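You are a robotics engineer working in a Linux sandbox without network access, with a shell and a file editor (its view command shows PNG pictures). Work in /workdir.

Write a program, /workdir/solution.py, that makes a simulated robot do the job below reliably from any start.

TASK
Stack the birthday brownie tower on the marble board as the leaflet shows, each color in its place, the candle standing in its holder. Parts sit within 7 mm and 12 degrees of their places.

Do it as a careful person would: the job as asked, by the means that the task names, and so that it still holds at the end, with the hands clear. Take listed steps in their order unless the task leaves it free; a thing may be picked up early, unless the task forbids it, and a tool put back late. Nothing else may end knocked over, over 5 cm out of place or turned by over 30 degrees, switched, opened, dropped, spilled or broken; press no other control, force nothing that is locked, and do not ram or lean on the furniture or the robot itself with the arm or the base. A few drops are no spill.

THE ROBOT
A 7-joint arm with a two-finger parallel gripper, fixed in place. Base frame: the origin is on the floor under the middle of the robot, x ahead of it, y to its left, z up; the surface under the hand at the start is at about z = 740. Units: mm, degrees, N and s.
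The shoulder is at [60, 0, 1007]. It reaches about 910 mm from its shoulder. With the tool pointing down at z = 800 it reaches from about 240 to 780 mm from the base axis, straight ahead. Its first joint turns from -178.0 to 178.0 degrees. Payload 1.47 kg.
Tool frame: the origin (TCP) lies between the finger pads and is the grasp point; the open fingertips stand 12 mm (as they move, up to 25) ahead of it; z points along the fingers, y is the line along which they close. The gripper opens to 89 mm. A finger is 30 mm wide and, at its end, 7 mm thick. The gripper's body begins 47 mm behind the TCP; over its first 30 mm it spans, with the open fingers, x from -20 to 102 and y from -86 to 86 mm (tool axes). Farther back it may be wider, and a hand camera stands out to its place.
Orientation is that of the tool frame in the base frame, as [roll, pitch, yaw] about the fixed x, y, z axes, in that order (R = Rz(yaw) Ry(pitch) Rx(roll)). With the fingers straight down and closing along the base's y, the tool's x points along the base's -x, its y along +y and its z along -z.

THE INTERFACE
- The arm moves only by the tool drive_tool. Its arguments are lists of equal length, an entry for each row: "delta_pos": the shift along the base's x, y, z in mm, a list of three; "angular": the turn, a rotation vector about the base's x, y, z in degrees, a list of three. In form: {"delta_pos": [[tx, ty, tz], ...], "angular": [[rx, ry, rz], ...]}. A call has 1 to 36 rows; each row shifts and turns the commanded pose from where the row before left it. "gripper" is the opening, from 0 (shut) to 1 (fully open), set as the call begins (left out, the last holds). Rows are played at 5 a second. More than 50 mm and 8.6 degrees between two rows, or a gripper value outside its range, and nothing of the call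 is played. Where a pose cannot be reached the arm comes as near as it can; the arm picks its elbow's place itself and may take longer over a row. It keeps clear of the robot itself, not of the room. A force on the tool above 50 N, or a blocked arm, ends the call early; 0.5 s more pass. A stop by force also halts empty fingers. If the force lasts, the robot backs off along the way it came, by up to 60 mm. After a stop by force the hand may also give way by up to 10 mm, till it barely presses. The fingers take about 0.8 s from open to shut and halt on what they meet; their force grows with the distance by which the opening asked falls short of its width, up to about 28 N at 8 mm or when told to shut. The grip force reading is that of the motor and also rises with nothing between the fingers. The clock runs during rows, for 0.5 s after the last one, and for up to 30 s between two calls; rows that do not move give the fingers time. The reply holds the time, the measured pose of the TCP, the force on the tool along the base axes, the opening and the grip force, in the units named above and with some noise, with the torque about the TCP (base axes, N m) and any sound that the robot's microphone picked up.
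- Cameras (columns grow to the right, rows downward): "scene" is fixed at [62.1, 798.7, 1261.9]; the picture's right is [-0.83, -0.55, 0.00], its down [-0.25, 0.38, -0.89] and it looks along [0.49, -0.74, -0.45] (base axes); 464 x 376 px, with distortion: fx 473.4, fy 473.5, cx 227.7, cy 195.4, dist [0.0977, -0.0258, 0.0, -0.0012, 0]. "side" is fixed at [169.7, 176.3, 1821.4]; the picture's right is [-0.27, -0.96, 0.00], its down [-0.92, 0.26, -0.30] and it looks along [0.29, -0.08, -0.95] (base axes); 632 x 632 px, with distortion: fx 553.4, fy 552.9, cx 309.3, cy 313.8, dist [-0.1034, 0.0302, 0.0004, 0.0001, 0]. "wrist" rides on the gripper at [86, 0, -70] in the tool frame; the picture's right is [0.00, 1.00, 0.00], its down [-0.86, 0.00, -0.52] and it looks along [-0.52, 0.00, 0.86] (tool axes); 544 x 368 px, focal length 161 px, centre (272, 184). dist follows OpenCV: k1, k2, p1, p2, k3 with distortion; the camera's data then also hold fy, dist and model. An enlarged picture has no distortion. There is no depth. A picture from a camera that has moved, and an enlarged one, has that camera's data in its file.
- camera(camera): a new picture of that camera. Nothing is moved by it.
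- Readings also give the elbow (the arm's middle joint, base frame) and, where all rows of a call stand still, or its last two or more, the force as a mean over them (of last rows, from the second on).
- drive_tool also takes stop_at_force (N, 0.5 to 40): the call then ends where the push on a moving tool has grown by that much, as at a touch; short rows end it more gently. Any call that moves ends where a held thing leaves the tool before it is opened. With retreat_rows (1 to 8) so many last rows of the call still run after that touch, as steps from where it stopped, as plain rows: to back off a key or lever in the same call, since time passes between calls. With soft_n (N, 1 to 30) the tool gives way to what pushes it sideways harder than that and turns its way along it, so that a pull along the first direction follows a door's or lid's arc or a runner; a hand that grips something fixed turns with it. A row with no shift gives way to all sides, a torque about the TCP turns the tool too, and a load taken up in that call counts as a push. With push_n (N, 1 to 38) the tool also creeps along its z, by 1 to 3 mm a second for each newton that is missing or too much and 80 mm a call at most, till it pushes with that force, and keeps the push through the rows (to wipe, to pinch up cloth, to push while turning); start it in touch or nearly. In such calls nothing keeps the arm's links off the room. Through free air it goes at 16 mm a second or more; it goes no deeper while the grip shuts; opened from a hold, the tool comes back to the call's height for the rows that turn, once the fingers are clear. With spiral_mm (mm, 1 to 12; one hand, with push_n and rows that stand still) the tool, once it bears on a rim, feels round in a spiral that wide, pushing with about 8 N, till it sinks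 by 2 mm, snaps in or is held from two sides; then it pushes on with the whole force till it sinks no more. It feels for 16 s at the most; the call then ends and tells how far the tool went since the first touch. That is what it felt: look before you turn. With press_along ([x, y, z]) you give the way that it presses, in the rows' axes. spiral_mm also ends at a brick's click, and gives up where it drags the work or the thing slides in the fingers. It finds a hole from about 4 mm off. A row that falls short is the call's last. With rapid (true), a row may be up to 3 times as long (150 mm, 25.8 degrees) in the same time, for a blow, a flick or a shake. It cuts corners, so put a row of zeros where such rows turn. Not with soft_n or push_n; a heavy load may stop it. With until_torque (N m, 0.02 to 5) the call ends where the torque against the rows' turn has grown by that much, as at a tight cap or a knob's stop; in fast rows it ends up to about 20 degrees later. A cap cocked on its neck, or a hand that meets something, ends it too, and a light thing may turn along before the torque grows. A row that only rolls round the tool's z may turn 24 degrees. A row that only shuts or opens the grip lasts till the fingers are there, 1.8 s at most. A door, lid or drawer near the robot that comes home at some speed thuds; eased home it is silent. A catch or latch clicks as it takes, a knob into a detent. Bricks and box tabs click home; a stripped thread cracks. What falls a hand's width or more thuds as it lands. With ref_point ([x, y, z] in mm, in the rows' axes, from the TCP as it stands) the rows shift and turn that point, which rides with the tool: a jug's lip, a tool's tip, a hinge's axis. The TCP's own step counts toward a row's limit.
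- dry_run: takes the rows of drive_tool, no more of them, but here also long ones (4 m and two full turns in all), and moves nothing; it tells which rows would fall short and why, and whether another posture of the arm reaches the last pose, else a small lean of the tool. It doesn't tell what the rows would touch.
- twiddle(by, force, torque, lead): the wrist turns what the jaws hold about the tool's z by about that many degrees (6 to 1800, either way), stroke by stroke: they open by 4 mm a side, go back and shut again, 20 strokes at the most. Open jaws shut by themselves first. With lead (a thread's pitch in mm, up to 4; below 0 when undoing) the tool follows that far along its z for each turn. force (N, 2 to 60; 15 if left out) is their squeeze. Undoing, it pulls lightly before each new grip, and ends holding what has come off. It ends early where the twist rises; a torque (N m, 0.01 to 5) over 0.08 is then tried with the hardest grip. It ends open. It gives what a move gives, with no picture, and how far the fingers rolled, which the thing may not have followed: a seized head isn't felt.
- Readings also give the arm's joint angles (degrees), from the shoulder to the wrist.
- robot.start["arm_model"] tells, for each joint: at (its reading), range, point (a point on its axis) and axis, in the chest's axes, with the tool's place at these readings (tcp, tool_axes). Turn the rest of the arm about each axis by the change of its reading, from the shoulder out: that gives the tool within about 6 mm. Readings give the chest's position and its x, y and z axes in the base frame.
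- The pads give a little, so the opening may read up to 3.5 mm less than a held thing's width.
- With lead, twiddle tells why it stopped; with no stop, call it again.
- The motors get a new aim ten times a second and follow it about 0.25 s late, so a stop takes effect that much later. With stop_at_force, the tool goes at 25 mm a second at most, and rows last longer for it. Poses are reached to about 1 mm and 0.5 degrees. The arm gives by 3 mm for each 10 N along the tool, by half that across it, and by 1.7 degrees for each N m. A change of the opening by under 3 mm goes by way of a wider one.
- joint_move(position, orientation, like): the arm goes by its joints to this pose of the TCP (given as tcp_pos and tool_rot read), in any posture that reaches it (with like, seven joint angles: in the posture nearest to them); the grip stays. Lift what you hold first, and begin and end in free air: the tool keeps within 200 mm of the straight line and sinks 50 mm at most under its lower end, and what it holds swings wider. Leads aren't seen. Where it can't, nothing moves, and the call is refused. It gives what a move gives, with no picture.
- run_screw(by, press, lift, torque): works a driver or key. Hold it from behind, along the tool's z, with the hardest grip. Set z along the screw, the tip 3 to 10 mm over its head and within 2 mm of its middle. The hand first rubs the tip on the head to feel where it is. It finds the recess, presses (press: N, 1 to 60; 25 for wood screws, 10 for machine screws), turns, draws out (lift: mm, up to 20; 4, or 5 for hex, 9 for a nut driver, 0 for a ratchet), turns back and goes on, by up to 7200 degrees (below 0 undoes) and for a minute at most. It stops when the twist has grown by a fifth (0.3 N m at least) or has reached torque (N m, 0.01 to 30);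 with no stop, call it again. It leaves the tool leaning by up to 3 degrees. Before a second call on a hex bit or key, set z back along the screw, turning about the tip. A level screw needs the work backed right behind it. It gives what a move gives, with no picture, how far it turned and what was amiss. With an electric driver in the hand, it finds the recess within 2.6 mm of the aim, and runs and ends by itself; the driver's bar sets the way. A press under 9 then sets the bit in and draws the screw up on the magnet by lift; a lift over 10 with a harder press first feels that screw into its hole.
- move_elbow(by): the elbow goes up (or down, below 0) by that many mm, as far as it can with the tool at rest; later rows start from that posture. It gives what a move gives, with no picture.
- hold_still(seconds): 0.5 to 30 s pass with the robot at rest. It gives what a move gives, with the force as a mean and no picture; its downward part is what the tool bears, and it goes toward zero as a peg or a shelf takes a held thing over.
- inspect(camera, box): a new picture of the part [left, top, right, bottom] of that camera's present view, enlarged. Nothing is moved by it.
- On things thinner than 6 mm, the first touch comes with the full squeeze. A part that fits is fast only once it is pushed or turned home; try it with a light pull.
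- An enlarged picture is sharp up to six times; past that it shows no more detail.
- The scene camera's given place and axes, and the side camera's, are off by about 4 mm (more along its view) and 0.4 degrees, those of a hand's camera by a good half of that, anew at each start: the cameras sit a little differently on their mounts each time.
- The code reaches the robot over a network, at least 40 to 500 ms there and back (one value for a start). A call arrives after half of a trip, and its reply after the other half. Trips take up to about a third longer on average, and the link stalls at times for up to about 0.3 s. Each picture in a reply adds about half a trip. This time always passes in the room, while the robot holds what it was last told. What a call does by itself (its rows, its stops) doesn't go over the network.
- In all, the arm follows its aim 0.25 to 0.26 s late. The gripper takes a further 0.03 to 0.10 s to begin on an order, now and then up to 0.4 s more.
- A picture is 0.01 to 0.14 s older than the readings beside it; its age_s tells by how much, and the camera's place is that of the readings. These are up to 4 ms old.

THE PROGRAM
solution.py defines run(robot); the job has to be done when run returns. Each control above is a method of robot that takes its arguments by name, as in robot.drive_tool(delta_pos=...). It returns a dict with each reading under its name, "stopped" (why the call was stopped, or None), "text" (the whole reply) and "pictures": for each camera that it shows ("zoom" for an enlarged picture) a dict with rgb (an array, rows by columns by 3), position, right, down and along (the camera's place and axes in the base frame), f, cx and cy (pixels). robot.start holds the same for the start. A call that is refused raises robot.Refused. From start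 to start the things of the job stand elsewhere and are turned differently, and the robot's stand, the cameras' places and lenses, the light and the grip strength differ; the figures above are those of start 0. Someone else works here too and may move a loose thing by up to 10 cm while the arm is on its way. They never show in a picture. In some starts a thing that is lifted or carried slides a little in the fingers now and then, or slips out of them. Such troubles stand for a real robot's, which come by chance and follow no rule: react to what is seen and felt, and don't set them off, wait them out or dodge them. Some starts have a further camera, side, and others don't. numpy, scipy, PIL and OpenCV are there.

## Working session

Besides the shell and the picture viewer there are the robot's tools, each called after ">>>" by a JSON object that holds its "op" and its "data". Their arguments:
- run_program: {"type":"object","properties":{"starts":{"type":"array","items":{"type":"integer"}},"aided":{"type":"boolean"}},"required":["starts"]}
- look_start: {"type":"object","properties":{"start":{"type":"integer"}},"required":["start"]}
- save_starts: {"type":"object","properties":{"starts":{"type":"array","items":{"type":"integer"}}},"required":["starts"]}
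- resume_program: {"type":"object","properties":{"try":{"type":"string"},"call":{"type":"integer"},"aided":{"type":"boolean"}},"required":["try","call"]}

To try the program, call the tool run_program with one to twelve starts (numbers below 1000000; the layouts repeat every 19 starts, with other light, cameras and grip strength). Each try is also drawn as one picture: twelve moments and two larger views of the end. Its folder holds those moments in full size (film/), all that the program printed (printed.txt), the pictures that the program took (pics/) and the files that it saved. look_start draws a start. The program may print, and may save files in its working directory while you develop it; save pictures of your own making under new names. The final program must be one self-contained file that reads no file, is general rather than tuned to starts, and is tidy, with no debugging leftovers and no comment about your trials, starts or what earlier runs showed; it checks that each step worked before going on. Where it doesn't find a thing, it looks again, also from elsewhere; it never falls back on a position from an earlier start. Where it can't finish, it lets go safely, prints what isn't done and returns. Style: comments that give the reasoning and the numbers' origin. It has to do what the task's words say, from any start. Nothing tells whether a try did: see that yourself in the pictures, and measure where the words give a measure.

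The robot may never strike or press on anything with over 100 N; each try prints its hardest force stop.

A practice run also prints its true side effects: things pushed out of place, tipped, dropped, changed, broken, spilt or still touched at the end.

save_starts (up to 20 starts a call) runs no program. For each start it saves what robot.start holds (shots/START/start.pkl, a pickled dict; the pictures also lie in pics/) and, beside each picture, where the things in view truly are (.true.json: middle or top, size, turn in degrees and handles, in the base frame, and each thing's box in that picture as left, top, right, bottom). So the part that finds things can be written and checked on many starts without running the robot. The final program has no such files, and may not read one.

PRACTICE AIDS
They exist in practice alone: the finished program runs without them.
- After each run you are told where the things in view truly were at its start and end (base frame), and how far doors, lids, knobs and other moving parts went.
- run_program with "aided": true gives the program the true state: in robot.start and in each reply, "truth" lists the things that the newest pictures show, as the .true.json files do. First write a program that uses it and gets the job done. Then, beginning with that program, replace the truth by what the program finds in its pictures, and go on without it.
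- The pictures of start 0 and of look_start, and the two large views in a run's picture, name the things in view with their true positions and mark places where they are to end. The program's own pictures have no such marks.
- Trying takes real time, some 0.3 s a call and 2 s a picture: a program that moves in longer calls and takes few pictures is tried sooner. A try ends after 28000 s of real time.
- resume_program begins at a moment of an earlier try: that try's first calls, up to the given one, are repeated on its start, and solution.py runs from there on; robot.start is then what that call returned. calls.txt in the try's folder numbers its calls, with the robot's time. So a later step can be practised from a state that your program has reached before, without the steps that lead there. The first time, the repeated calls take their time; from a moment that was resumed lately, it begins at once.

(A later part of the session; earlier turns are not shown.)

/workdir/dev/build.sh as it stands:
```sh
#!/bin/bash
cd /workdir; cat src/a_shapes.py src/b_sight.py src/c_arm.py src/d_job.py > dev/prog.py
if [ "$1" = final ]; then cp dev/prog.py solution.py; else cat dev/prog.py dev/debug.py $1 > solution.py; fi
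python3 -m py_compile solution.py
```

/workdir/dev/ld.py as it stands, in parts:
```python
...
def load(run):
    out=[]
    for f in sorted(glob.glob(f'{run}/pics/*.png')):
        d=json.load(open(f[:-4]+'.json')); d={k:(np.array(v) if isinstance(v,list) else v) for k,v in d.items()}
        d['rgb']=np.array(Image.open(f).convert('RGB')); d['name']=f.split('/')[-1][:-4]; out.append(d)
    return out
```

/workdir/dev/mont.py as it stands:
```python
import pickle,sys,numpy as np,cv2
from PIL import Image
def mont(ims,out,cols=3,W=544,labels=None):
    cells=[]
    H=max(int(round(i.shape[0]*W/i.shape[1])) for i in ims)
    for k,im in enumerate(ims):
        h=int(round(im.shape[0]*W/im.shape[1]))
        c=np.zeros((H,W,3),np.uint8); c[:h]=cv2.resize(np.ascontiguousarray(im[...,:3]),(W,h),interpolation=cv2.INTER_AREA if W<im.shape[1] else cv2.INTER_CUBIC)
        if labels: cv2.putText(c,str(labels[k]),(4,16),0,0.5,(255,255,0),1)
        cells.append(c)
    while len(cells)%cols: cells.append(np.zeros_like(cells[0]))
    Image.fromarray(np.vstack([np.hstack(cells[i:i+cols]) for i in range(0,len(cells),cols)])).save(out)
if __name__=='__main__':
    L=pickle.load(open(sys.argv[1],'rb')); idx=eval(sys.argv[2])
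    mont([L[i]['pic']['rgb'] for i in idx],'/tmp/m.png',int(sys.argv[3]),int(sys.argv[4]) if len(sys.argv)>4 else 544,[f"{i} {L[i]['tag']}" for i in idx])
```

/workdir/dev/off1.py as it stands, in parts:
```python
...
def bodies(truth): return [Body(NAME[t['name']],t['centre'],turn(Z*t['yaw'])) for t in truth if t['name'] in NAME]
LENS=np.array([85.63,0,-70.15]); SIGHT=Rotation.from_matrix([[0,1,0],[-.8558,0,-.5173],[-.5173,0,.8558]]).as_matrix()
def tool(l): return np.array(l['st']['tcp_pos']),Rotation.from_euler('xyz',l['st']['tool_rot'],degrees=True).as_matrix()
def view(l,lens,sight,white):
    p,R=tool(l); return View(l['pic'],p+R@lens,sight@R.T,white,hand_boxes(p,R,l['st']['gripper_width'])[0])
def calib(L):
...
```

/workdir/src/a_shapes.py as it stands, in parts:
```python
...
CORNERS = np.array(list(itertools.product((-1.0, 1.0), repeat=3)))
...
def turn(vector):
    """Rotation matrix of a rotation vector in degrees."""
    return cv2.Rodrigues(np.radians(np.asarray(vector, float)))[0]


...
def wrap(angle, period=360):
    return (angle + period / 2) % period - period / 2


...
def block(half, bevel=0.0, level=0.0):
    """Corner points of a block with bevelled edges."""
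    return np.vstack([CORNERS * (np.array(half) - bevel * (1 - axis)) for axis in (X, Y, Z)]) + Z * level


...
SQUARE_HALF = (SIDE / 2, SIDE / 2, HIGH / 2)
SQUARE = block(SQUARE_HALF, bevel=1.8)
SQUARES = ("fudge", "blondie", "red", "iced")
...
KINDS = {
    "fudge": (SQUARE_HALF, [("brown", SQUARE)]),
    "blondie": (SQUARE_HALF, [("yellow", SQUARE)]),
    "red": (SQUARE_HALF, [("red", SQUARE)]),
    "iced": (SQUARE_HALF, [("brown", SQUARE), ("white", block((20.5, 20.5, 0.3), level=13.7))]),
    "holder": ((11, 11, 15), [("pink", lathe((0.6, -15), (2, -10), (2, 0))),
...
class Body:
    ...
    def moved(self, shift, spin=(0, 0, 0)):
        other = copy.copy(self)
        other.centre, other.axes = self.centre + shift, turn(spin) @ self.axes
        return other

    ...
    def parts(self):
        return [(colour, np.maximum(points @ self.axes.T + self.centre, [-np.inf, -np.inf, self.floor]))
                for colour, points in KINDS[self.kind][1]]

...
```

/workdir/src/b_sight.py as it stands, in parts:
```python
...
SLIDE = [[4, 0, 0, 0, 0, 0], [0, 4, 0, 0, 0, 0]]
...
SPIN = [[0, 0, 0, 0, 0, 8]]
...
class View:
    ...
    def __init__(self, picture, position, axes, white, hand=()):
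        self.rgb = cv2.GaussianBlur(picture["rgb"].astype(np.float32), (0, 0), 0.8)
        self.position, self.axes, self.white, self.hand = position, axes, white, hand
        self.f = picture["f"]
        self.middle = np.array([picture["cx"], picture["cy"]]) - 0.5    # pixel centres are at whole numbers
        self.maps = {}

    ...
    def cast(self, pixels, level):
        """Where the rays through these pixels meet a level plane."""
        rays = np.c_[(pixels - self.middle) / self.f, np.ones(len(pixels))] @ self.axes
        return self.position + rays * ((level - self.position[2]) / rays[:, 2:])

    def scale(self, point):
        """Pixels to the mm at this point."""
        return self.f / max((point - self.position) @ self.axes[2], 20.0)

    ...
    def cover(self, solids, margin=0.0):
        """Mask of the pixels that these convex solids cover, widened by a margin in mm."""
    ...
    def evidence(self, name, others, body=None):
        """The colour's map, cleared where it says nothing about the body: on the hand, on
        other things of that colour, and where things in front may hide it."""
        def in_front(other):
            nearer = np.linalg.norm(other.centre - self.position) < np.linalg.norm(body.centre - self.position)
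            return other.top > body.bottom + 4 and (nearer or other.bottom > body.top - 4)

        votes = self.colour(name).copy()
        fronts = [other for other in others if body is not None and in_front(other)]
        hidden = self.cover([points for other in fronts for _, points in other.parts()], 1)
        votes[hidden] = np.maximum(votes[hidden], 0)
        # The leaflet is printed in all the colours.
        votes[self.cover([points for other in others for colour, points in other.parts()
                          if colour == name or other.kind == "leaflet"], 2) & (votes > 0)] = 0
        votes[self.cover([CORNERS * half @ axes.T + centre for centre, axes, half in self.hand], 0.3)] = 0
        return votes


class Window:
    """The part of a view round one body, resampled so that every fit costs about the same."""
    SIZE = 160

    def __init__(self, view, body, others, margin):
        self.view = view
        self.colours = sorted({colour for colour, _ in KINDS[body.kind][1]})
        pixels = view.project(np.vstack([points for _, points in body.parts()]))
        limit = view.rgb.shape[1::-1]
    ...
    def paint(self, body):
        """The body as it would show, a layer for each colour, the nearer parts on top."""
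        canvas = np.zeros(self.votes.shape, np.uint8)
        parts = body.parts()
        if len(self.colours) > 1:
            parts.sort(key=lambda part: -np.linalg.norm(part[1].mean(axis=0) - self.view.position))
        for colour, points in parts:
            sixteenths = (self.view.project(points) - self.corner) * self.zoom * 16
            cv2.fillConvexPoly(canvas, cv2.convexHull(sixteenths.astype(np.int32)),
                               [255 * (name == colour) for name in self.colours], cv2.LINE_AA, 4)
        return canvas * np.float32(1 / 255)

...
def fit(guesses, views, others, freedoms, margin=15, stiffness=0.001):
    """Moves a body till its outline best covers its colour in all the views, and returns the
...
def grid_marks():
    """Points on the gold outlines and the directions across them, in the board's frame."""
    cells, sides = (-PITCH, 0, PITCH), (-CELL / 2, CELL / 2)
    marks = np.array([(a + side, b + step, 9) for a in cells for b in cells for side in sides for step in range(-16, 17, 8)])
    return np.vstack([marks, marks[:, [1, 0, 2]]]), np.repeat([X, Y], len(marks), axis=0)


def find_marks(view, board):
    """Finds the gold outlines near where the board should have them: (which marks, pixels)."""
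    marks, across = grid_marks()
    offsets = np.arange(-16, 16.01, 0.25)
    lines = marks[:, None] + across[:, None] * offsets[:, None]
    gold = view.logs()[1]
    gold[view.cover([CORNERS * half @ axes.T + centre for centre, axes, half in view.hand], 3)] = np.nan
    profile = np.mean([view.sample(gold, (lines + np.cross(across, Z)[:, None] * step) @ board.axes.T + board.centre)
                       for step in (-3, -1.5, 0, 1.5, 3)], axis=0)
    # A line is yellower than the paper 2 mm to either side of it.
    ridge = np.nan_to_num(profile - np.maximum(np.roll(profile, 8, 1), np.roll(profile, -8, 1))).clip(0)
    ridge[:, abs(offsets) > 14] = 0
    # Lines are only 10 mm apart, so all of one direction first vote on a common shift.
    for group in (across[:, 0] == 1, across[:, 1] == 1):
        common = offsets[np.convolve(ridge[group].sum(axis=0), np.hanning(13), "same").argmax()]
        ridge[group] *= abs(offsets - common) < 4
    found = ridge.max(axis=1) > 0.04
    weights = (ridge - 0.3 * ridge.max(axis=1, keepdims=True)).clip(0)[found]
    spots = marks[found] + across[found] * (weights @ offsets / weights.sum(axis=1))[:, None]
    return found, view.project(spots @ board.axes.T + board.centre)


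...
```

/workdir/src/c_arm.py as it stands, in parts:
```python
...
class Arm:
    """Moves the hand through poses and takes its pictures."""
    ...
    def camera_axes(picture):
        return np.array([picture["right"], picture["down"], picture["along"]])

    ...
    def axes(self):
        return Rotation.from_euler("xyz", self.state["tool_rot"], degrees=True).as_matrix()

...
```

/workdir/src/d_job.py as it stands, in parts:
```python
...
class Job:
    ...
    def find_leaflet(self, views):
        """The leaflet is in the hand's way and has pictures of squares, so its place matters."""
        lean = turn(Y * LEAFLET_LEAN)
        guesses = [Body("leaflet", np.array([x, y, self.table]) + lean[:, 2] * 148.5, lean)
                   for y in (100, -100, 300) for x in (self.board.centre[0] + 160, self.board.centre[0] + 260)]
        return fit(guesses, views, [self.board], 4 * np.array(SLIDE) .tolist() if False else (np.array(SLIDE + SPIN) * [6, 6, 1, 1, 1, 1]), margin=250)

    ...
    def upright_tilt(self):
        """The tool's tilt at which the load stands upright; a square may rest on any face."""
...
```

```bash
cd /workdir; python3 - <<'E'
import re
s=open('src/b_sight.py').read()
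old=s[s.index('        votes = self.colour(name).copy()'):s.index('class Window')]
new='''        votes = self.colour(name).copy()
        fronts = [other for other in others if body is not None and in_front(other)]
        hidden = self.cover([points for other in fronts for _, points in other.parts()], 1)
        votes[hidden] = np.maximum(votes[hidden], 0)
        explained = np.zeros(votes.shape, bool)
        for other in sorted(others, key=lambda other: (other.bottom // 12, -self.distance(other.centre))):
            for colour, points in other.parts():
                if colour == name or other.kind == "leaflet":   # the leaflet is printed in all the colours
                    explained |= self.cover([points], 2)
                else:
                    explained &= ~self.cover([points])
        votes[explained & (votes > 0)] = 0
        votes[self.cover(self.hand, 0.3)] = 0
        return votes


'''
s=s.replace(old,new)
s=s.replace('''            nearer = np.linalg.norm(other.centre - self.position) < np.linalg.norm(body.centre - self.position)
''','''            nearer = self.distance(other.centre) < self.distance(body.centre)
''')
s=s.replace('''    def scale(self, point):''','''    def distance(self, point):
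        return np.linalg.norm(point - self.position)

    def scale(self, point):''')
s=s.replace('''        self.position, self.axes, self.white, self.hand = position, axes, white, hand
''','''        self.position, self.axes, self.white = position, axes, white
        self.hand = [CORNERS * half @ turned.T + centre for centre, turned, half in hand]
''')
s=s.replace("view.cover([CORNERS * half @ axes.T + centre for centre, axes, half in view.hand], 3)","view.cover(view.hand, 3)")
s=s.replace("-np.linalg.norm(part[1].mean(axis=0) - self.view.position)","-self.view.distance(part[1].mean(axis=0))")
s=s.replace("found = ridge.max(axis=1) > 0.04","found = ridge.max(axis=1) > max(0.012, 0.2 * np.percentile(ridge.max(axis=1), 80))")
open('src/b_sight.py','w').write(s)
E
dev/build.sh final; cat > /tmp/c.py <<'E'
import sys; sys.path.insert(0,'/workdir/dev')
from off1 import *
for run in ('007_start9','007_start6','007_start4'):
    L=pickle.load(open(f'/workdir/runs/{run}/log.pkl','rb')); lens,sight,w,b=calib(L)
    shots=[(view(l,lens,sight,w),*tool(l)) for l in L if l['tag']=='cal']
    shots=[(*s,*find_marks(s[0],b)) for s in shots]; marks,across=grid_marks(); cell=np.round(marks/57)*57; f0=[s[0].f for s in shots]; m0=[s[0].middle for s in shots]
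    def misses(c,split=False):
        le,si,board=lens+c[:3],sight@turn(c[3:6]),b.moved(c[6:9],Z*c[9]); e=[]
        M=cell*(1+c[10]/57)+(marks-cell)*(1+c[11]/47)
        for (v,p,R,found,px),f,m in zip(shots,f0,m0):
            v.position,v.axes=p+R@le,si@R.T; v.f=f*(1+c[12]/100)
            e.append((((v.cast(px,board.top)-board.centre)@board.axes-M[found])*across[found]).sum(1))
        return e if split else np.concatenate(e)
    for n in(10,12,13):
        r=least_squares(lambda z:misses(np.r_[z,np.zeros(13-n)]),np.zeros(n),loss='soft_l1',f_scale=.2); print(' ',r.x,np.percentile(abs(r.fun),[50,85,99]))
    l0=[l for l in L if l['pic']['rgb'].shape[0]==368]
    d=np.array([l['pic']['position']-tool(l)[0]-tool(l)[1]@LENS for l in l0]); d-=np.median(d,0); print('lag',np.linalg.norm(d,axis=1).round(1))
    # held squares
    out=[]; rng=np.random.default_rng(1)
    for l in L:
        if l['tag']!='held': continue
        v=view(l,lens,sight,w); B=bodies(l['truth']); p,R=tool(l)
        S=[b for b in B if b.kind in SQUARES]; s=min(S,key=lambda b:np.linalg.norm(b.centre-p+[0,0,24])); ahead=R[:,0]
        g=s.moved(ahead*rng.normal(0,1)+Z*rng.uniform(0,5))
        f=fit([g],[v],[o for o in B if o is not s],[np.r_[ahead*2,0,0,0],np.r_[Z*-4,0,0,0],np.r_[0,0,0,R[:,1]*4]],margin=25,stiffness=.004)
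        out.append([(g.centre-s.centre)@ahead,(g.centre-s.centre)[2],(f.centre-s.centre)@ahead,(f.centre-s.centre)[2],f.lean,f.match,f.seen])
    print(np.array(out).T)
E
python3 /tmp/c.py
```

```text
board [596.85  13.55 749.  ] -2.4 0.99 [251.03 241.58 225.77] [248.39 238.82 220.84] [([598.0, 14.0, 749.0], -93.0)]
cal [180, 179, 175, 180, 180] [ 3.13  1.62 -2.55 -0.07  0.2  -0.37  1.17 -0.16  0.75 -0.39] [0.11 0.22 0.4 ] [598.02  13.39 749.75] -2.7915683867300602
  [ 0.    0.03  0.   -0.01 -0.    0.    0.   -0.    0.01  0.  ] [0.11 0.21 0.39]
  [ 0.06  0.04 -0.34 -0.01 -0.01 -0.    0.   -0.    0.05  0.    0.08  0.08] [0.11 0.21 0.4 ]
  [ 0.05  0.04 -0.41 -0.01 -0.01 -0.    0.   -0.    0.07  0.    0.11  0.11 -0.03] [0.11 0.21 0.39]
lag [0.2 0.3 0.8 0.6 0.4 0.5 0.3 0.2 0.2 0.3 0.1 0.3 0.3 0.3 0.3 0.3 0.3 0.3 0.4 0.  0.7 0.3 0.2 0.  0.3 0.3 0.4 0.5 0.3 0.3 0.2 0.2 0.3 0.3 0.4 0.4 0.2 0.4 0.1 0.7 0.4 0.1 0.4 0.3 0.5 0.3 0.7 0.3 0.5
 0.3 0.3 0.7 0.1 0.5 0.4 0.2 0.2 0.2 0.3 0.3 0.3]
[[ 0.35  0.31  0.9  -0.54  0.36  0.01 -0.74 -0.48  0.03 -0.78  0.01  1.29 -2.72 -0.17]
 [ 4.75  4.74  2.12  2.05  0.14  2.69  3.94  2.27  2.02  1.31  1.4   4.9   3.63  1.38]
 [-0.89 -0.79 -0.86 -1.26 -1.88 -1.19 -1.44 -1.36 -1.12 -1.44 -1.25  0.02 -2.31 -0.29]
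 [-0.48 -0.17 -0.54 -0.87 -0.94 -0.42 -0.49 -1.26 -0.7  -0.88 -1.1   0.3  -1.96  1.68]
 [ 1.1   1.6   2.6   0.01  1.67  1.62  1.11  1.33  1.35  1.23  0.8   2.3   0.91  1.67]
 [ 0.99  0.99  0.98  0.98  0.97  0.98  0.98  0.98  0.97  0.98  0.97  0.97  0.97  0.94]
 [ 0.82  0.81  0.85  0.85  0.86  0.88  0.86  0.89  0.86  0.48  0.87  0.63  0.9   0.7 ]]
board [583.66  -1.13 749.  ] -9.8 1.0 [205.1  198.62 182.28] [201.95 195.05 176.36] [([582.0, 0.0, 749.0], -100.0)]
cal [180, 176, 179, 179, 180] [-0.45 -0.87 -1.41  0.12  0.08  0.   -1.71  0.97 -0.24  0.05] [0.09 0.17 0.3 ] [581.95  -0.16 748.76] -9.775302890707305
  [ 0.02 -0.03  0.   -0.    0.01  0.03  0.   -0.    0.    0.03] [0.09 0.17 0.31]
  [-0.19 -0.01  1.2  -0.    0.04  0.02  0.    0.   -0.15  0.02 -0.3  -0.24] [0.09 0.17 0.31]
  [-0.13 -0.02  1.57  0.    0.05  0.02  0.01  0.   -0.27  0.02 -0.45 -0.36  0.18] [0.09 0.17 0.3 ]
lag [0.3 0.3 0.3 0.3 0.4 0.2 0.1 0.3 0.1 0.3 0.2 0.4 0.4 0.3 0.2 0.1 0.1 0.6 0.3 0.2 0.1 0.3 0.2 0.2 0.4 0.3 0.5 0.5 0.5 0.5 0.5 0.4 0.3 0.5 0.3 0.2 0.2 0.2 0.1 0.4 0.3 0.4 0.2 0.3 0.1 0.5 0.3 0.2 0.1
 0.2 0.1 0.3 0.1 0.1 0.1 0.2 0.2 0.5 0.4 0.4 0.2]
[[ 0.35  0.35  0.91 -0.53  0.36  0.03 -0.74 -0.48  0.04 -0.78  0.01  1.3  -2.71 -0.17]
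 [ 4.75  4.74  2.12  2.05  0.14  2.69  3.94  2.27  2.02  1.31  1.4   4.91  3.62  1.38]
 [-1.35 -1.17 -2.13 -2.58 -1.91 -1.17 -1.69 -2.1  -1.1  -0.41 -1.36  0.08 -2.56  0.18]
 [-0.73 -1.23 -1.69 -1.52 -2.28 -2.19 -1.47 -1.18 -0.91 -0.44 -1.82 -0.85 -2.99 -0.67]
 [ 1.92  2.3   2.67  2.08  2.2   1.38  1.64  1.32  1.05  0.63  1.01  2.13  1.18  0.11]
 [ 0.98  0.98  0.99  0.99  0.95  0.99  0.98  0.96  0.98  0.98  0.98  0.97  0.98  0.93]
 [ 0.82  0.78  0.83  0.85  0.83  0.87  0.84  0.83  0.9   0.78  0.87  0.61  0.88  0.68]]
board [610.22   7.02 749.  ] -5.5 1.0 [224.41 222.09 210.67] [222.61 219.63 206.4 ] [([607.0, 6.0, 749.0], -95.0)]
cal [180, 171, 170, 171, 180] [-2.97  1.29  1.57 -0.02  0.04  0.08 -3.19 -0.9  -0.17  0.16] [0.08 0.15 0.33] [607.03   6.11 748.83] -5.357800790372897
  [ 0.04 -0.01  0.04  0.01  0.02 -0.01 -0.    0.01 -0.02 -0.01] [0.08 0.14 0.27]
  [-0.02 -0.01  0.45  0.    0.03 -0.01 -0.    0.01 -0.07 -0.01 -0.11 -0.07] [0.08 0.14 0.27]
  [-0.01 -0.01  0.52  0.    0.03 -0.01 -0.    0.01 -0.1  -0.01 -0.14 -0.1   0.03] [0.08 0.14 0.27]
lag [0.2 0.4 0.3 0.1 0.4 0.3 0.1 0.2 0.1 0.5 0.3 0.6 0.2 0.3 0.5 0.8 0.4 0.2 0.4 0.5 0.4 0.2 0.6 0.6 0.6 0.2 0.5 0.2 0.3 0.2 0.3 0.4 0.2 0.5 0.4 0.4 0.5 0.6 0.2 0.2 0.6 0.2 0.4 0.2 0.3 0.3 0.5 0.2 0.3
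 0.5 0.3 0.1 0.3 0.2 0.4 0.3 0.3 0.3 0.3 0.3 0.2]
[[ 0.35  0.32  0.91 -0.54  0.36  0.03 -0.74 -0.49  0.04 -0.78  0.01  1.3  -2.72 -0.18]
 [ 4.75  4.74  2.12  2.05  0.14  2.69  3.94  2.27  2.02  1.31  1.4   4.91  3.63  1.39]
 [-1.05 -1.81 -1.28 -2.22 -2.09 -1.91 -1.35 -1.48 -1.93 -1.32 -1.27 -0.74 -1.87 -0.33]
 [-1.31 -1.5  -2.88 -1.32 -2.95 -1.65 -2.11 -1.41 -1.99 -1.89 -2.4  -0.86 -3.28 -0.68]
 [ 1.42  3.18  2.06  0.91  1.76  1.74  1.29  0.92  1.03  0.53  0.88  1.89  0.97  1.39]
 [ 0.98  0.98  0.99  0.98  0.97  0.97  0.98  0.98  0.97  0.97  0.98  0.97  0.98  0.93]
 [ 0.81  0.76  0.82  0.85  0.84  0.83  0.85  0.86  0.84  0.43  0.85  0.59  0.88  0.69]]
```

```bash
cd /workdir; cat > /tmp/c.py <<'E'
import sys; sys.path.insert(0,'/workdir/dev')
import off1,prog
from off1 import *
D=[]
t0=off1.tool
for run in ('007_start9','007_start6','007_start4'):
    L=pickle.load(open(f'/workdir/runs/{run}/log.pkl','rb')); off1.tool=t0
    W=[l for l in L if l['pic']['rgb'].shape[0]==368]
    E=np.array([Rotation.from_matrix(Arm.camera_axes(l['pic']).T@SIGHT@t0(l)[1].T).as_rotvec(degrees=True) for l in W]); print('rot base',E.mean(0),E.std(0))
    E=np.array([Rotation.from_matrix(t0(l)[1].T@Arm.camera_axes(l['pic']).T@SIGHT).as_rotvec(degrees=True) for l in W]); print('rot tool',E.mean(0),E.std(0))
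    E=np.array([l['pic']['position']-t0(l)[0]-Arm.camera_axes(l['pic']).T@SIGHT@LENS for l in W]); print('pos',E.mean(0),E.std(0)); off=E.mean(0)
    D.append((L,*calib(L)))
    def t1(l):
        R=Rotation.from_matrix(Arm.camera_axes(l['pic']).T@SIGHT).as_matrix(); return l['pic']['position']-R@LENS-off,R
    off1.tool=t1; calib(L)
off1.tool=t0
for h,hz,bev in ((21,14,1.8),(20.5,13.6,1.8),(20.5,13.6,2.5),(20.3,13.6,1.5),(20.3,13.3,1.5),(20,13.6,1.2)):
    for k in('fudge','blondie','red','iced'): KINDS[k][1][0]=(KINDS[k][1][0][0],block((h,h,hz),bev))
    out=[];o2=[]; rng=np.random.default_rng(1)
    for L,lens,sight,w,b in D:
      for l in L:
        if l['tag'] not in('held','placed'): continue
        v=view(l,lens,sight,w); B=bodies(l['truth']); p,R=tool(l)
        S=[b for b in B if b.kind in SQUARES]; s=min(S,key=lambda b:np.linalg.norm(b.centre-p+[0,0,24 if l['tag']=='held' else 60])); ahead=R[:,0]
        g=s.moved(ahead*rng.normal(0,1)+Z*rng.uniform(0,5))
        if l['tag']=='held':
            f=fit([g],[v],[o for o in B if o is not s],[np.r_[ahead*2,0,0,0],np.r_[Z*-4,0,0,0],np.r_[0,0,0,R[:,1]*4]],margin=25,stiffness=.004)
            out.append([(f.centre-s.centre)@ahead,(f.centre-s.centre)[2],f.lean,f.match])
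        else:
            f=fit([s],[v],[o for o in B if o is not s],SLIDE+SPIN); o2.append([(f.centre-s.centre)@ahead,(f.centre-s.centre)@R[:,1],wrap(f.yaw-s.yaw,90),f.match])
    print(h,hz,bev,np.mean(out,0),np.std(out,0),np.mean(o2,0),np.std(o2,0),np.min(o2,0)[3].round(2))
E
python3 /tmp/c.py | grep -v ^board
```

```text
rot base [-0.06  0.03  0.05] [0.04 0.03 0.03]
rot tool [-0.02  0.   -0.05] [0.05 0.06 0.03]
pos [-0.22  1.   -1.15] [0.21 0.25 0.2 ]
cal [180, 179, 175, 180, 180] [ 3.13  1.62 -2.55 -0.07  0.2  -0.37  1.17 -0.16  0.75 -0.39] [0.11 0.22 0.4 ] [598.02  13.39 749.75] -2.7915683867300602
cal [180, 179, 175, 180, 180] [ 2.81  0.84 -1.43  0.07  0.19 -0.2   0.82 -0.32 -0.3  -0.29] [0.06 0.16 0.28] [598.09  13.23 748.7 ] -2.6225552460584387
rot base [0.03 0.03 0.08] [0.03 0.03 0.03]
rot tool [ 0.02 -0.01 -0.08] [0.05 0.04 0.03]
pos [ 0.79 -0.45 -0.86] [0.2  0.18 0.19]
cal [180, 176, 179, 179, 180] [-0.45 -0.87 -1.41  0.12  0.08  0.   -1.71  0.97 -0.24  0.05] [0.09 0.17 0.3 ] [581.95  -0.16 748.76] -9.775302890707305
cal [180, 175, 180, 179, 180] [-0.45 -0.69 -1.58  0.07  0.07 -0.09 -1.81  0.49 -0.06 -0.03] [0.04 0.08 0.16] [581.93  -0.16 748.94] -9.781151737198343
rot base [-0.1  -0.05 -0.02] [0.03 0.03 0.04]
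rot tool [-0.04  0.03  0.01] [0.06 0.1  0.04]
pos [ 0.11  0.54 -0.68] [0.17 0.21 0.24]
cal [180, 171, 170, 171, 180] [-2.97  1.29  1.57 -0.02  0.04  0.08 -3.19 -0.9  -0.17  0.16] [0.08 0.15 0.33] [607.03   6.11 748.83] -5.357800790372897
cal [180, 172, 172, 172, 180] [-2.59  1.54  1.47 -0.12  0.15  0.22 -3.48 -0.99  0.08  0.13] [0.08 0.2  0.41] [607.17   5.79 749.08] -5.212310986926459
21 14 1.8 [-1.41 -1.36  1.39  0.97] [0.69 0.88 0.61 0.01] [-0.23 -0.1   0.27  0.96] [0.65 0.5  0.91 0.01] 0.93
20.5 13.6 1.8 [-0.15  0.07  0.55  0.98] [0.46 0.74 0.42 0.01] [-0.25 -0.09  0.15  0.97] [0.41 0.43 0.7  0.01] 0.94
20.5 13.6 2.5 [0.68 1.07 0.58 0.98] [0.47 0.76 0.43 0.01] [-0.31 -0.09  0.15  0.97] [0.39 0.41 0.77 0.01] 0.93
20.3 13.6 1.5 [-0.09  0.11  0.67  0.98] [0.49 0.74 0.45 0.01] [-0.18 -0.08  0.13  0.97] [0.41 0.41 0.7  0.01] 0.93
20.3 13.3 1.5 [0.21 0.5  0.6  0.98] [0.49 0.72 0.45 0.01] [-0.22 -0.1   0.08  0.97] [0.43 0.4  0.68 0.01] 0.93
20 13.6 1.2 [0.2  0.35 0.65 0.98] [0.54 0.79 0.39 0.01] [-0.12 -0.11  0.15  0.97] [0.43 0.37 0.7  0.01] 0.93
```

```bash
cd /workdir; python3 - <<'E'
s=open('src/a_shapes.py').read()
s=s.replace("SQUARE = block(SQUARE_HALF, bevel=1.8)","SQUARE = block((20.5, 20.5, 13.6), bevel=1.8)   # its rounded, lumpy outline shows a little smaller")
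s=s.replace("block((20.5, 20.5, 0.3), level=13.7)","block((20, 20, 0.3), level=13.4)")
open('src/a_shapes.py','w').write(s)
s=open('src/d_job.py').read()
s=s.replace("4 * np.array(SLIDE) .tolist() if False else (np.array(SLIDE + SPIN) * [6, 6, 1, 1, 1, 1])","np.array(SLIDE + SPIN) * [6, 6, 1, 1, 1, 1]")
open('src/d_job.py','w').write(s)
E
cat > dev/debug.py <<'E'


# ================= development harness (not part of the final program)
import pickle as _pk, time as _time, traceback as _tb, sys as _sys, zlib as _zl
_LOG = []
_REC = []
_TRUTH = {'t': [], 'time': 0}
_NAME = {'fudge brownie': 'fudge', 'blondie': 'blondie', 'red velvet square': 'red', 'iced square': 'iced', 'marble board': 'board', 'candle holder': 'holder'}
def _log(*a):
    _LOG.append(f"[{len(_REC)} t={_TRUTH['time']:.0f}] " + ' '.join(str(np.round(x, 2).tolist()) if isinstance(x, (np.ndarray, float, np.floating)) else str(x) for x in a))
class _Recorder:
    def __init__(s, robot):
        s._r = robot; s.start = robot.start; s.Refused = robot.Refused
    def __getattr__(s, name):
        def call(**kw):
            r = getattr(s._r, name)(**kw)
            _REC.append((name, kw, r))
            if r.get('truth') and r.get('pictures'): _TRUTH['t'] = r['truth']
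            if 't' in r: _TRUTH['time'] = r['t']
            return r
        return call
_fit = fit
def fit(guesses, views, others, freedoms, *a, **k):
    b = _fit(guesses, views, others, freedoms, *a, **k)
    T = [t for t in _TRUTH['t'] if _NAME.get(t['name']) == b.kind]
    e = ''
    if T:
        t = min(T, key=lambda t: np.linalg.norm(b.centre - t['centre']))
        e = f"err {np.round(b.centre - t['centre'], 1).tolist()} {wrap(b.yaw - t['yaw'], 90):.1f} tilt {t['tilt']}"
    _log('   fit', _sys._getframe(1).f_code.co_name, b.kind, np.round(b.centre, 1), f'yaw {b.yaw:.1f} lean {b.lean:.1f} m {b.match:.2f} s {b.seen:.2f} d {np.round(b.centre - guesses[0].centre, 1).tolist()}', e)
    return b
def _trace(name):
    f = getattr(Job, name)
    def g(self, *a, **k):
        _log(name, *[x.kind if isinstance(x, Body) else x for x in a if not isinstance(x, list)])
        try:
            r = f(self, *a, **k)
        except Mishap as m:
            _log('!!', name, m); raise
        if name in ('fetch', 'lower', 'line_up'): _log('  ->', self.arm.position, self.arm.aim, 'w', self.arm.width, 'load', self.load.centre, self.upright_tilt())
        if name == 'calibrate': _log('  ->', self.arm.lens, self.board.centre, self.board.yaw, self.arm.white)
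        return r
    setattr(Job, name, g)
for _n in ('calibrate', 'survey', 'examine', 'fetch', 'fill', 'park', 'lower', 'check_tower', 'plant', 'line_up', 'let_go', 'recover', 'locate_board'): _trace(_n)
_run = run
def run(robot):
    t0 = _time.process_time(); _LOG.clear(); _REC.clear()
    try:
        _run(_Recorder(robot))
    except BaseException:
        _log(_tb.format_exc()); print(_tb.format_exc()[-700:])
    finally:
        open('trace.txt', 'w').write('\n'.join(_LOG) + '\n')
        if not getattr(robot, 'replay', False): _pk.dump((robot.start, _REC), open('rec.pkl', 'wb'))
        print(f"calls {len(_REC)} t {_TRUTH['time']:.0f} cpu {_time.process_time() - t0:.0f}")
E
cat > dev/replay.py <<'E'
"""python3 dev/replay.py RUN : replays the recorded replies against the present sources (trace in /tmp/trace.txt)"""
import sys,pickle,os
def load(extra=''):
    ns={}; src=''.join(open(f'/workdir/src/{f}.py').read() for f in('a_shapes','b_sight','c_arm','d_job'))+open('/workdir/dev/debug.py').read()+extra
    open('/tmp/replay_src.py','w').write(src); exec(compile(src,'/tmp/replay_src.py','exec'),ns); return ns
class Replay:
    replay=True
    class Refused(Exception): pass
    def __init__(s,run): s.start,s.rec=pickle.load(open(f'/workdir/runs/{run}/rec.pkl','rb')); s.i=0
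    def __getattr__(s,name):
        def call(**kw):
            if name=='dry_run' and (s.i>=len(s.rec) or s.rec[s.i][0]!=name): return {}
            while name!='dry_run' and s.i<len(s.rec) and s.rec[s.i][0]=='dry_run': s.i+=1
            if s.i>=len(s.rec) or s.rec[s.i][0]!=name: raise SystemExit(f'diverged at {s.i}: {name}')
            s.i+=1; return s.rec[s.i-1][2]
        return call
if __name__=='__main__':
    os.chdir('/tmp'); load()['run'](Replay(sys.argv[1]))
E
cat > dev/pics.py <<'E'
"""python3 dev/pics.py RUN from to [cols] [W]: montage of the pictures taken in those calls -> /tmp/m.png"""
import sys,pickle; sys.path.insert(0,'/workdir/dev')
from mont import mont
s,rec=pickle.load(open(f'/workdir/runs/{sys.argv[1]}/rec.pkl','rb')); a,b=int(sys.argv[2]),int(sys.argv[3])
P=[(i+1,list(r['pictures'].values())[0]['rgb']) for i,(n,k,r) in enumerate(rec) if r.get('pictures') and a<=i+1<=b]
mont([p for _,p in P],'/tmp/m.png',int(sys.argv[4]) if len(sys.argv)>4 else 3,int(sys.argv[5]) if len(sys.argv)>5 else 480,[i for i,_ in P])
E
dev/build.sh
```

```text
(no output)
```

>>> {"op": "run_program", "data": {"starts": [0,14], "aided": true}}

```text
start 0: the program ran to its end; ended at 532 s after 623 calls; force stops 0; side effects: none; picture: runs/009_start0/film.png
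truly, at the start (base frame, mm): marble board middle [584.0, 2.0, 749.0], turned -91.0 degrees; fudge brownie middle [458.0, 292.0, 758.0], turned -101.0 degrees; blondie middle [648.0, -344.0, 758.0], turned -76.0 degrees; blondie middle [482.0, 436.0, 758.0], turned -98.0 degrees; blondie middle [556.0, -291.0, 758.0], turned -79.0 degrees; blondie middle [520.0, 207.0, 758.0], turned -103.0 degrees; fudge brownie middle [613.0, -202.0, 758.0], turned -73.0 degrees; fudge brownie middle [545.0, 351.0, 758.0], turned -98.0 degrees; fudge brownie middle [574.0, -362.0, 758.0], turned -76.0 degrees; fudge brownie middle [470.0, 364.0, 758.0], turned -96.0 degrees; red velvet square middle [591.0, -433.0, 758.0], turned -76.0 degrees; fudge brownie middle [533.0, 279.0, 758.0], turned -95.0 degrees; fudge brownie middle [630.0, -273.0, 758.0], turned -79.0 degrees; red velvet square middle [539.0, -220.0, 758.0], turned -76.0 degrees; iced square middle [445.0, 220.0, 758.0], turned -100.0 degrees; candle holder middle [788.0, -157.0, 762.0], turned -93.0 degrees
truly, at the end (base frame, mm): marble board middle [584.0, 2.0, 749.0], turned -91.0 degrees; fudge brownie middle [458.0, 292.0, 758.0], turned -101.0 degrees; blondie middle [648.0, -344.0, 758.0], turned -76.0 degrees; blondie middle [583.0, 60.0, 772.0], turned -89.0 degrees; blondie middle [526.0, 3.0, 772.0], turned -89.0 degrees; blondie middle [641.0, 1.0, 772.0], turned -90.0 degrees; fudge brownie middle [583.0, 1.0, 772.0], turned -89.0 degrees; fudge brownie middle [545.0, 351.0, 758.0], turned -98.0 degrees; fudge brownie middle [574.0, -362.0, 758.0], turned -76.0 degrees; fudge brownie middle [470.0, 364.0, 758.0], turned -96.0 degrees; red velvet square middle [591.0, -433.0, 758.0], turned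 -76.0 degrees; fudge brownie middle [533.0, 279.0, 758.0], turned -95.0 degrees; fudge brownie middle [630.0, -273.0, 758.0], turned -79.0 degrees; red velvet square middle [539.0, -220.0, 758.0], turned -76.0 degrees; iced square middle [445.0, 220.0, 758.0], turned -100.0 degrees; candle holder middle [788.0, -157.0, 762.0], turned -93.0 degrees
Looking again: the board is no longer where it was
Looking again: no room or reach to take the blondie
Looking again: no room or reach to take the blondie
Looking again: no room or reach to take the blondie
Looking again: no room or reach to take the blondie
Looking again: no room or reach to take the blondie
Looking again: no room or reach to take the blondie
Looking again: no room or reach to take the blondie
Looking again: no room or reach to take the blondie
Looking again: no room or reach to take the blondie
Looking again: no room or reach to take the blondie
Looking again: no room or reach to take the blondie
Looking again: no room or reach to take the blondie
Not done: blondie square at (0, -1) of layer 1; fudge square at (1, 1) of layer 1; fudge square at (1, -1) of layer 1; fudge square at (-1, 1) of layer 1; fudge square at (-1, -1) of layer 1; fudge square at (0.5, 0.5) of layer 2; red square at (0.5, -0.5) of layer 2; fudge square at (-0.5, -0.5) of layer 2; red square at (-0.5, 0.5) of layer 2; iced square at (0, 0) of layer 3; holder; candle
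calls 623 t 532 cpu 24

start 14: the program ran to its end; ended at 242 s after 127 calls; force stops 0; side effects: none; picture: runs/009_start14/film.png
truly, at the start (base frame, mm): marble board middle [578.0, -6.0, 749.0], turned -93.0 degrees; fudge brownie middle [573.0, 294.0, 758.0], turned -85.0 degrees; blondie middle [601.0, -325.0, 758.0], turned -74.0 degrees; blondie middle [558.0, 439.0, 758.0], turned -82.0 degrees; blondie middle [508.0, -276.0, 758.0], turned -76.0 degrees; blondie middle [656.0, 229.0, 758.0], turned -88.0 degrees; fudge brownie middle [561.0, -185.0, 758.0], turned -71.0 degrees; fudge brownie middle [641.0, 375.0, 758.0], turned -82.0 degrees; fudge brownie middle [528.0, -346.0, 758.0], turned -74.0 degrees; fudge brownie middle [565.0, 367.0, 758.0], turned -81.0 degrees; red velvet square middle [548.0, -416.0, 758.0], turned -74.0 degrees; fudge brownie middle [649.0, 302.0, 758.0], turned -79.0 degrees; fudge brownie middle [581.0, -255.0, 758.0], turned -77.0 degrees; red velvet square middle [488.0, -206.0, 758.0], turned -73.0 degrees; iced square middle [580.0, 222.0, 758.0], turned -84.0 degrees; candle holder middle [872.0, -45.0, 762.0], turned -101.0 degrees
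truly, at the end (base frame, mm): marble board middle [578.0, -6.0, 749.0], turned -93.0 degrees; fudge brownie middle [573.0, 294.0, 758.0], turned -85.0 degrees; blondie middle [601.0, -325.0, 758.0], turned -74.0 degrees; blondie middle [558.0, 439.0, 758.0], turned -82.0 degrees; blondie middle [508.0, -276.0, 758.0], turned -76.0 degrees; blondie middle [656.0, 229.0, 758.0], turned -88.0 degrees; fudge brownie middle [543.0, -210.0, 758.0], turned -72.0 degrees; fudge brownie middle [641.0, 375.0, 758.0], turned -82.0 degrees; fudge brownie middle [528.0, -346.0, 758.0], turned -74.0 degrees; fudge brownie middle [565.0, 367.0, 758.0], turned -81.0 degrees; red velvet square middle [548.0, -416.0, 758.0], turned -74.0 degrees; fudge brownie middle [649.0, 302.0, 758.0], turned -79.0 degrees; fudge brownie middle [581.0, -255.0, 758.0], turned -77.0 degrees; red velvet square middle [488.0, -206.0, 758.0], turned -73.0 degrees; iced square middle [580.0, 222.0, 758.0], turned -84.0 degrees; candle holder middle [872.0, -45.0, 762.0], turned -101.0 degrees
Looking again: the fudge is no longer where it was
Looking again: the fingers closed to 36 mm on the fudge
Looking again: no room or reach to take the fudge
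Looking again: no room or reach to take the fudge
Looking again: no room or reach to take the fudge
Looking again: no room or reach to take the fudge
Looking again: no room or reach to take the fudge
Looking again: no room or reach to take the fudge
Looking again: no room or reach to take the fudge
Looking again: no room or reach to take the fudge
Looking again: no room or reach to take the fudge
Looking again: no room or reach to take the fudge
Looking again: no room or reach to take the fudge
Not done: fudge square at (0, 0) of layer 1; blondie square at (1, 0) of layer 1; blondie square at (-1, 0) of layer 1; blondie square at (0, 1) of layer 1; blondie square at (0, -1) of layer 1; fudge square at (1, 1) of layer 1; fudge square at (1, -1) of layer 1; fudge square at (-1, 1) of layer 1; fudge square at (-1, -1) of layer 1; fudge square at (0.5, 0.5) of layer 2; red square at (0.5, -0.5) of layer 2; fudge square at (-0.5, -0.5) of layer 2; red square at (-0.5, 0.5) of layer 2; iced square at (0, 0) of layer 3; holder; candle
calls 127 t 242 cpu 18
```

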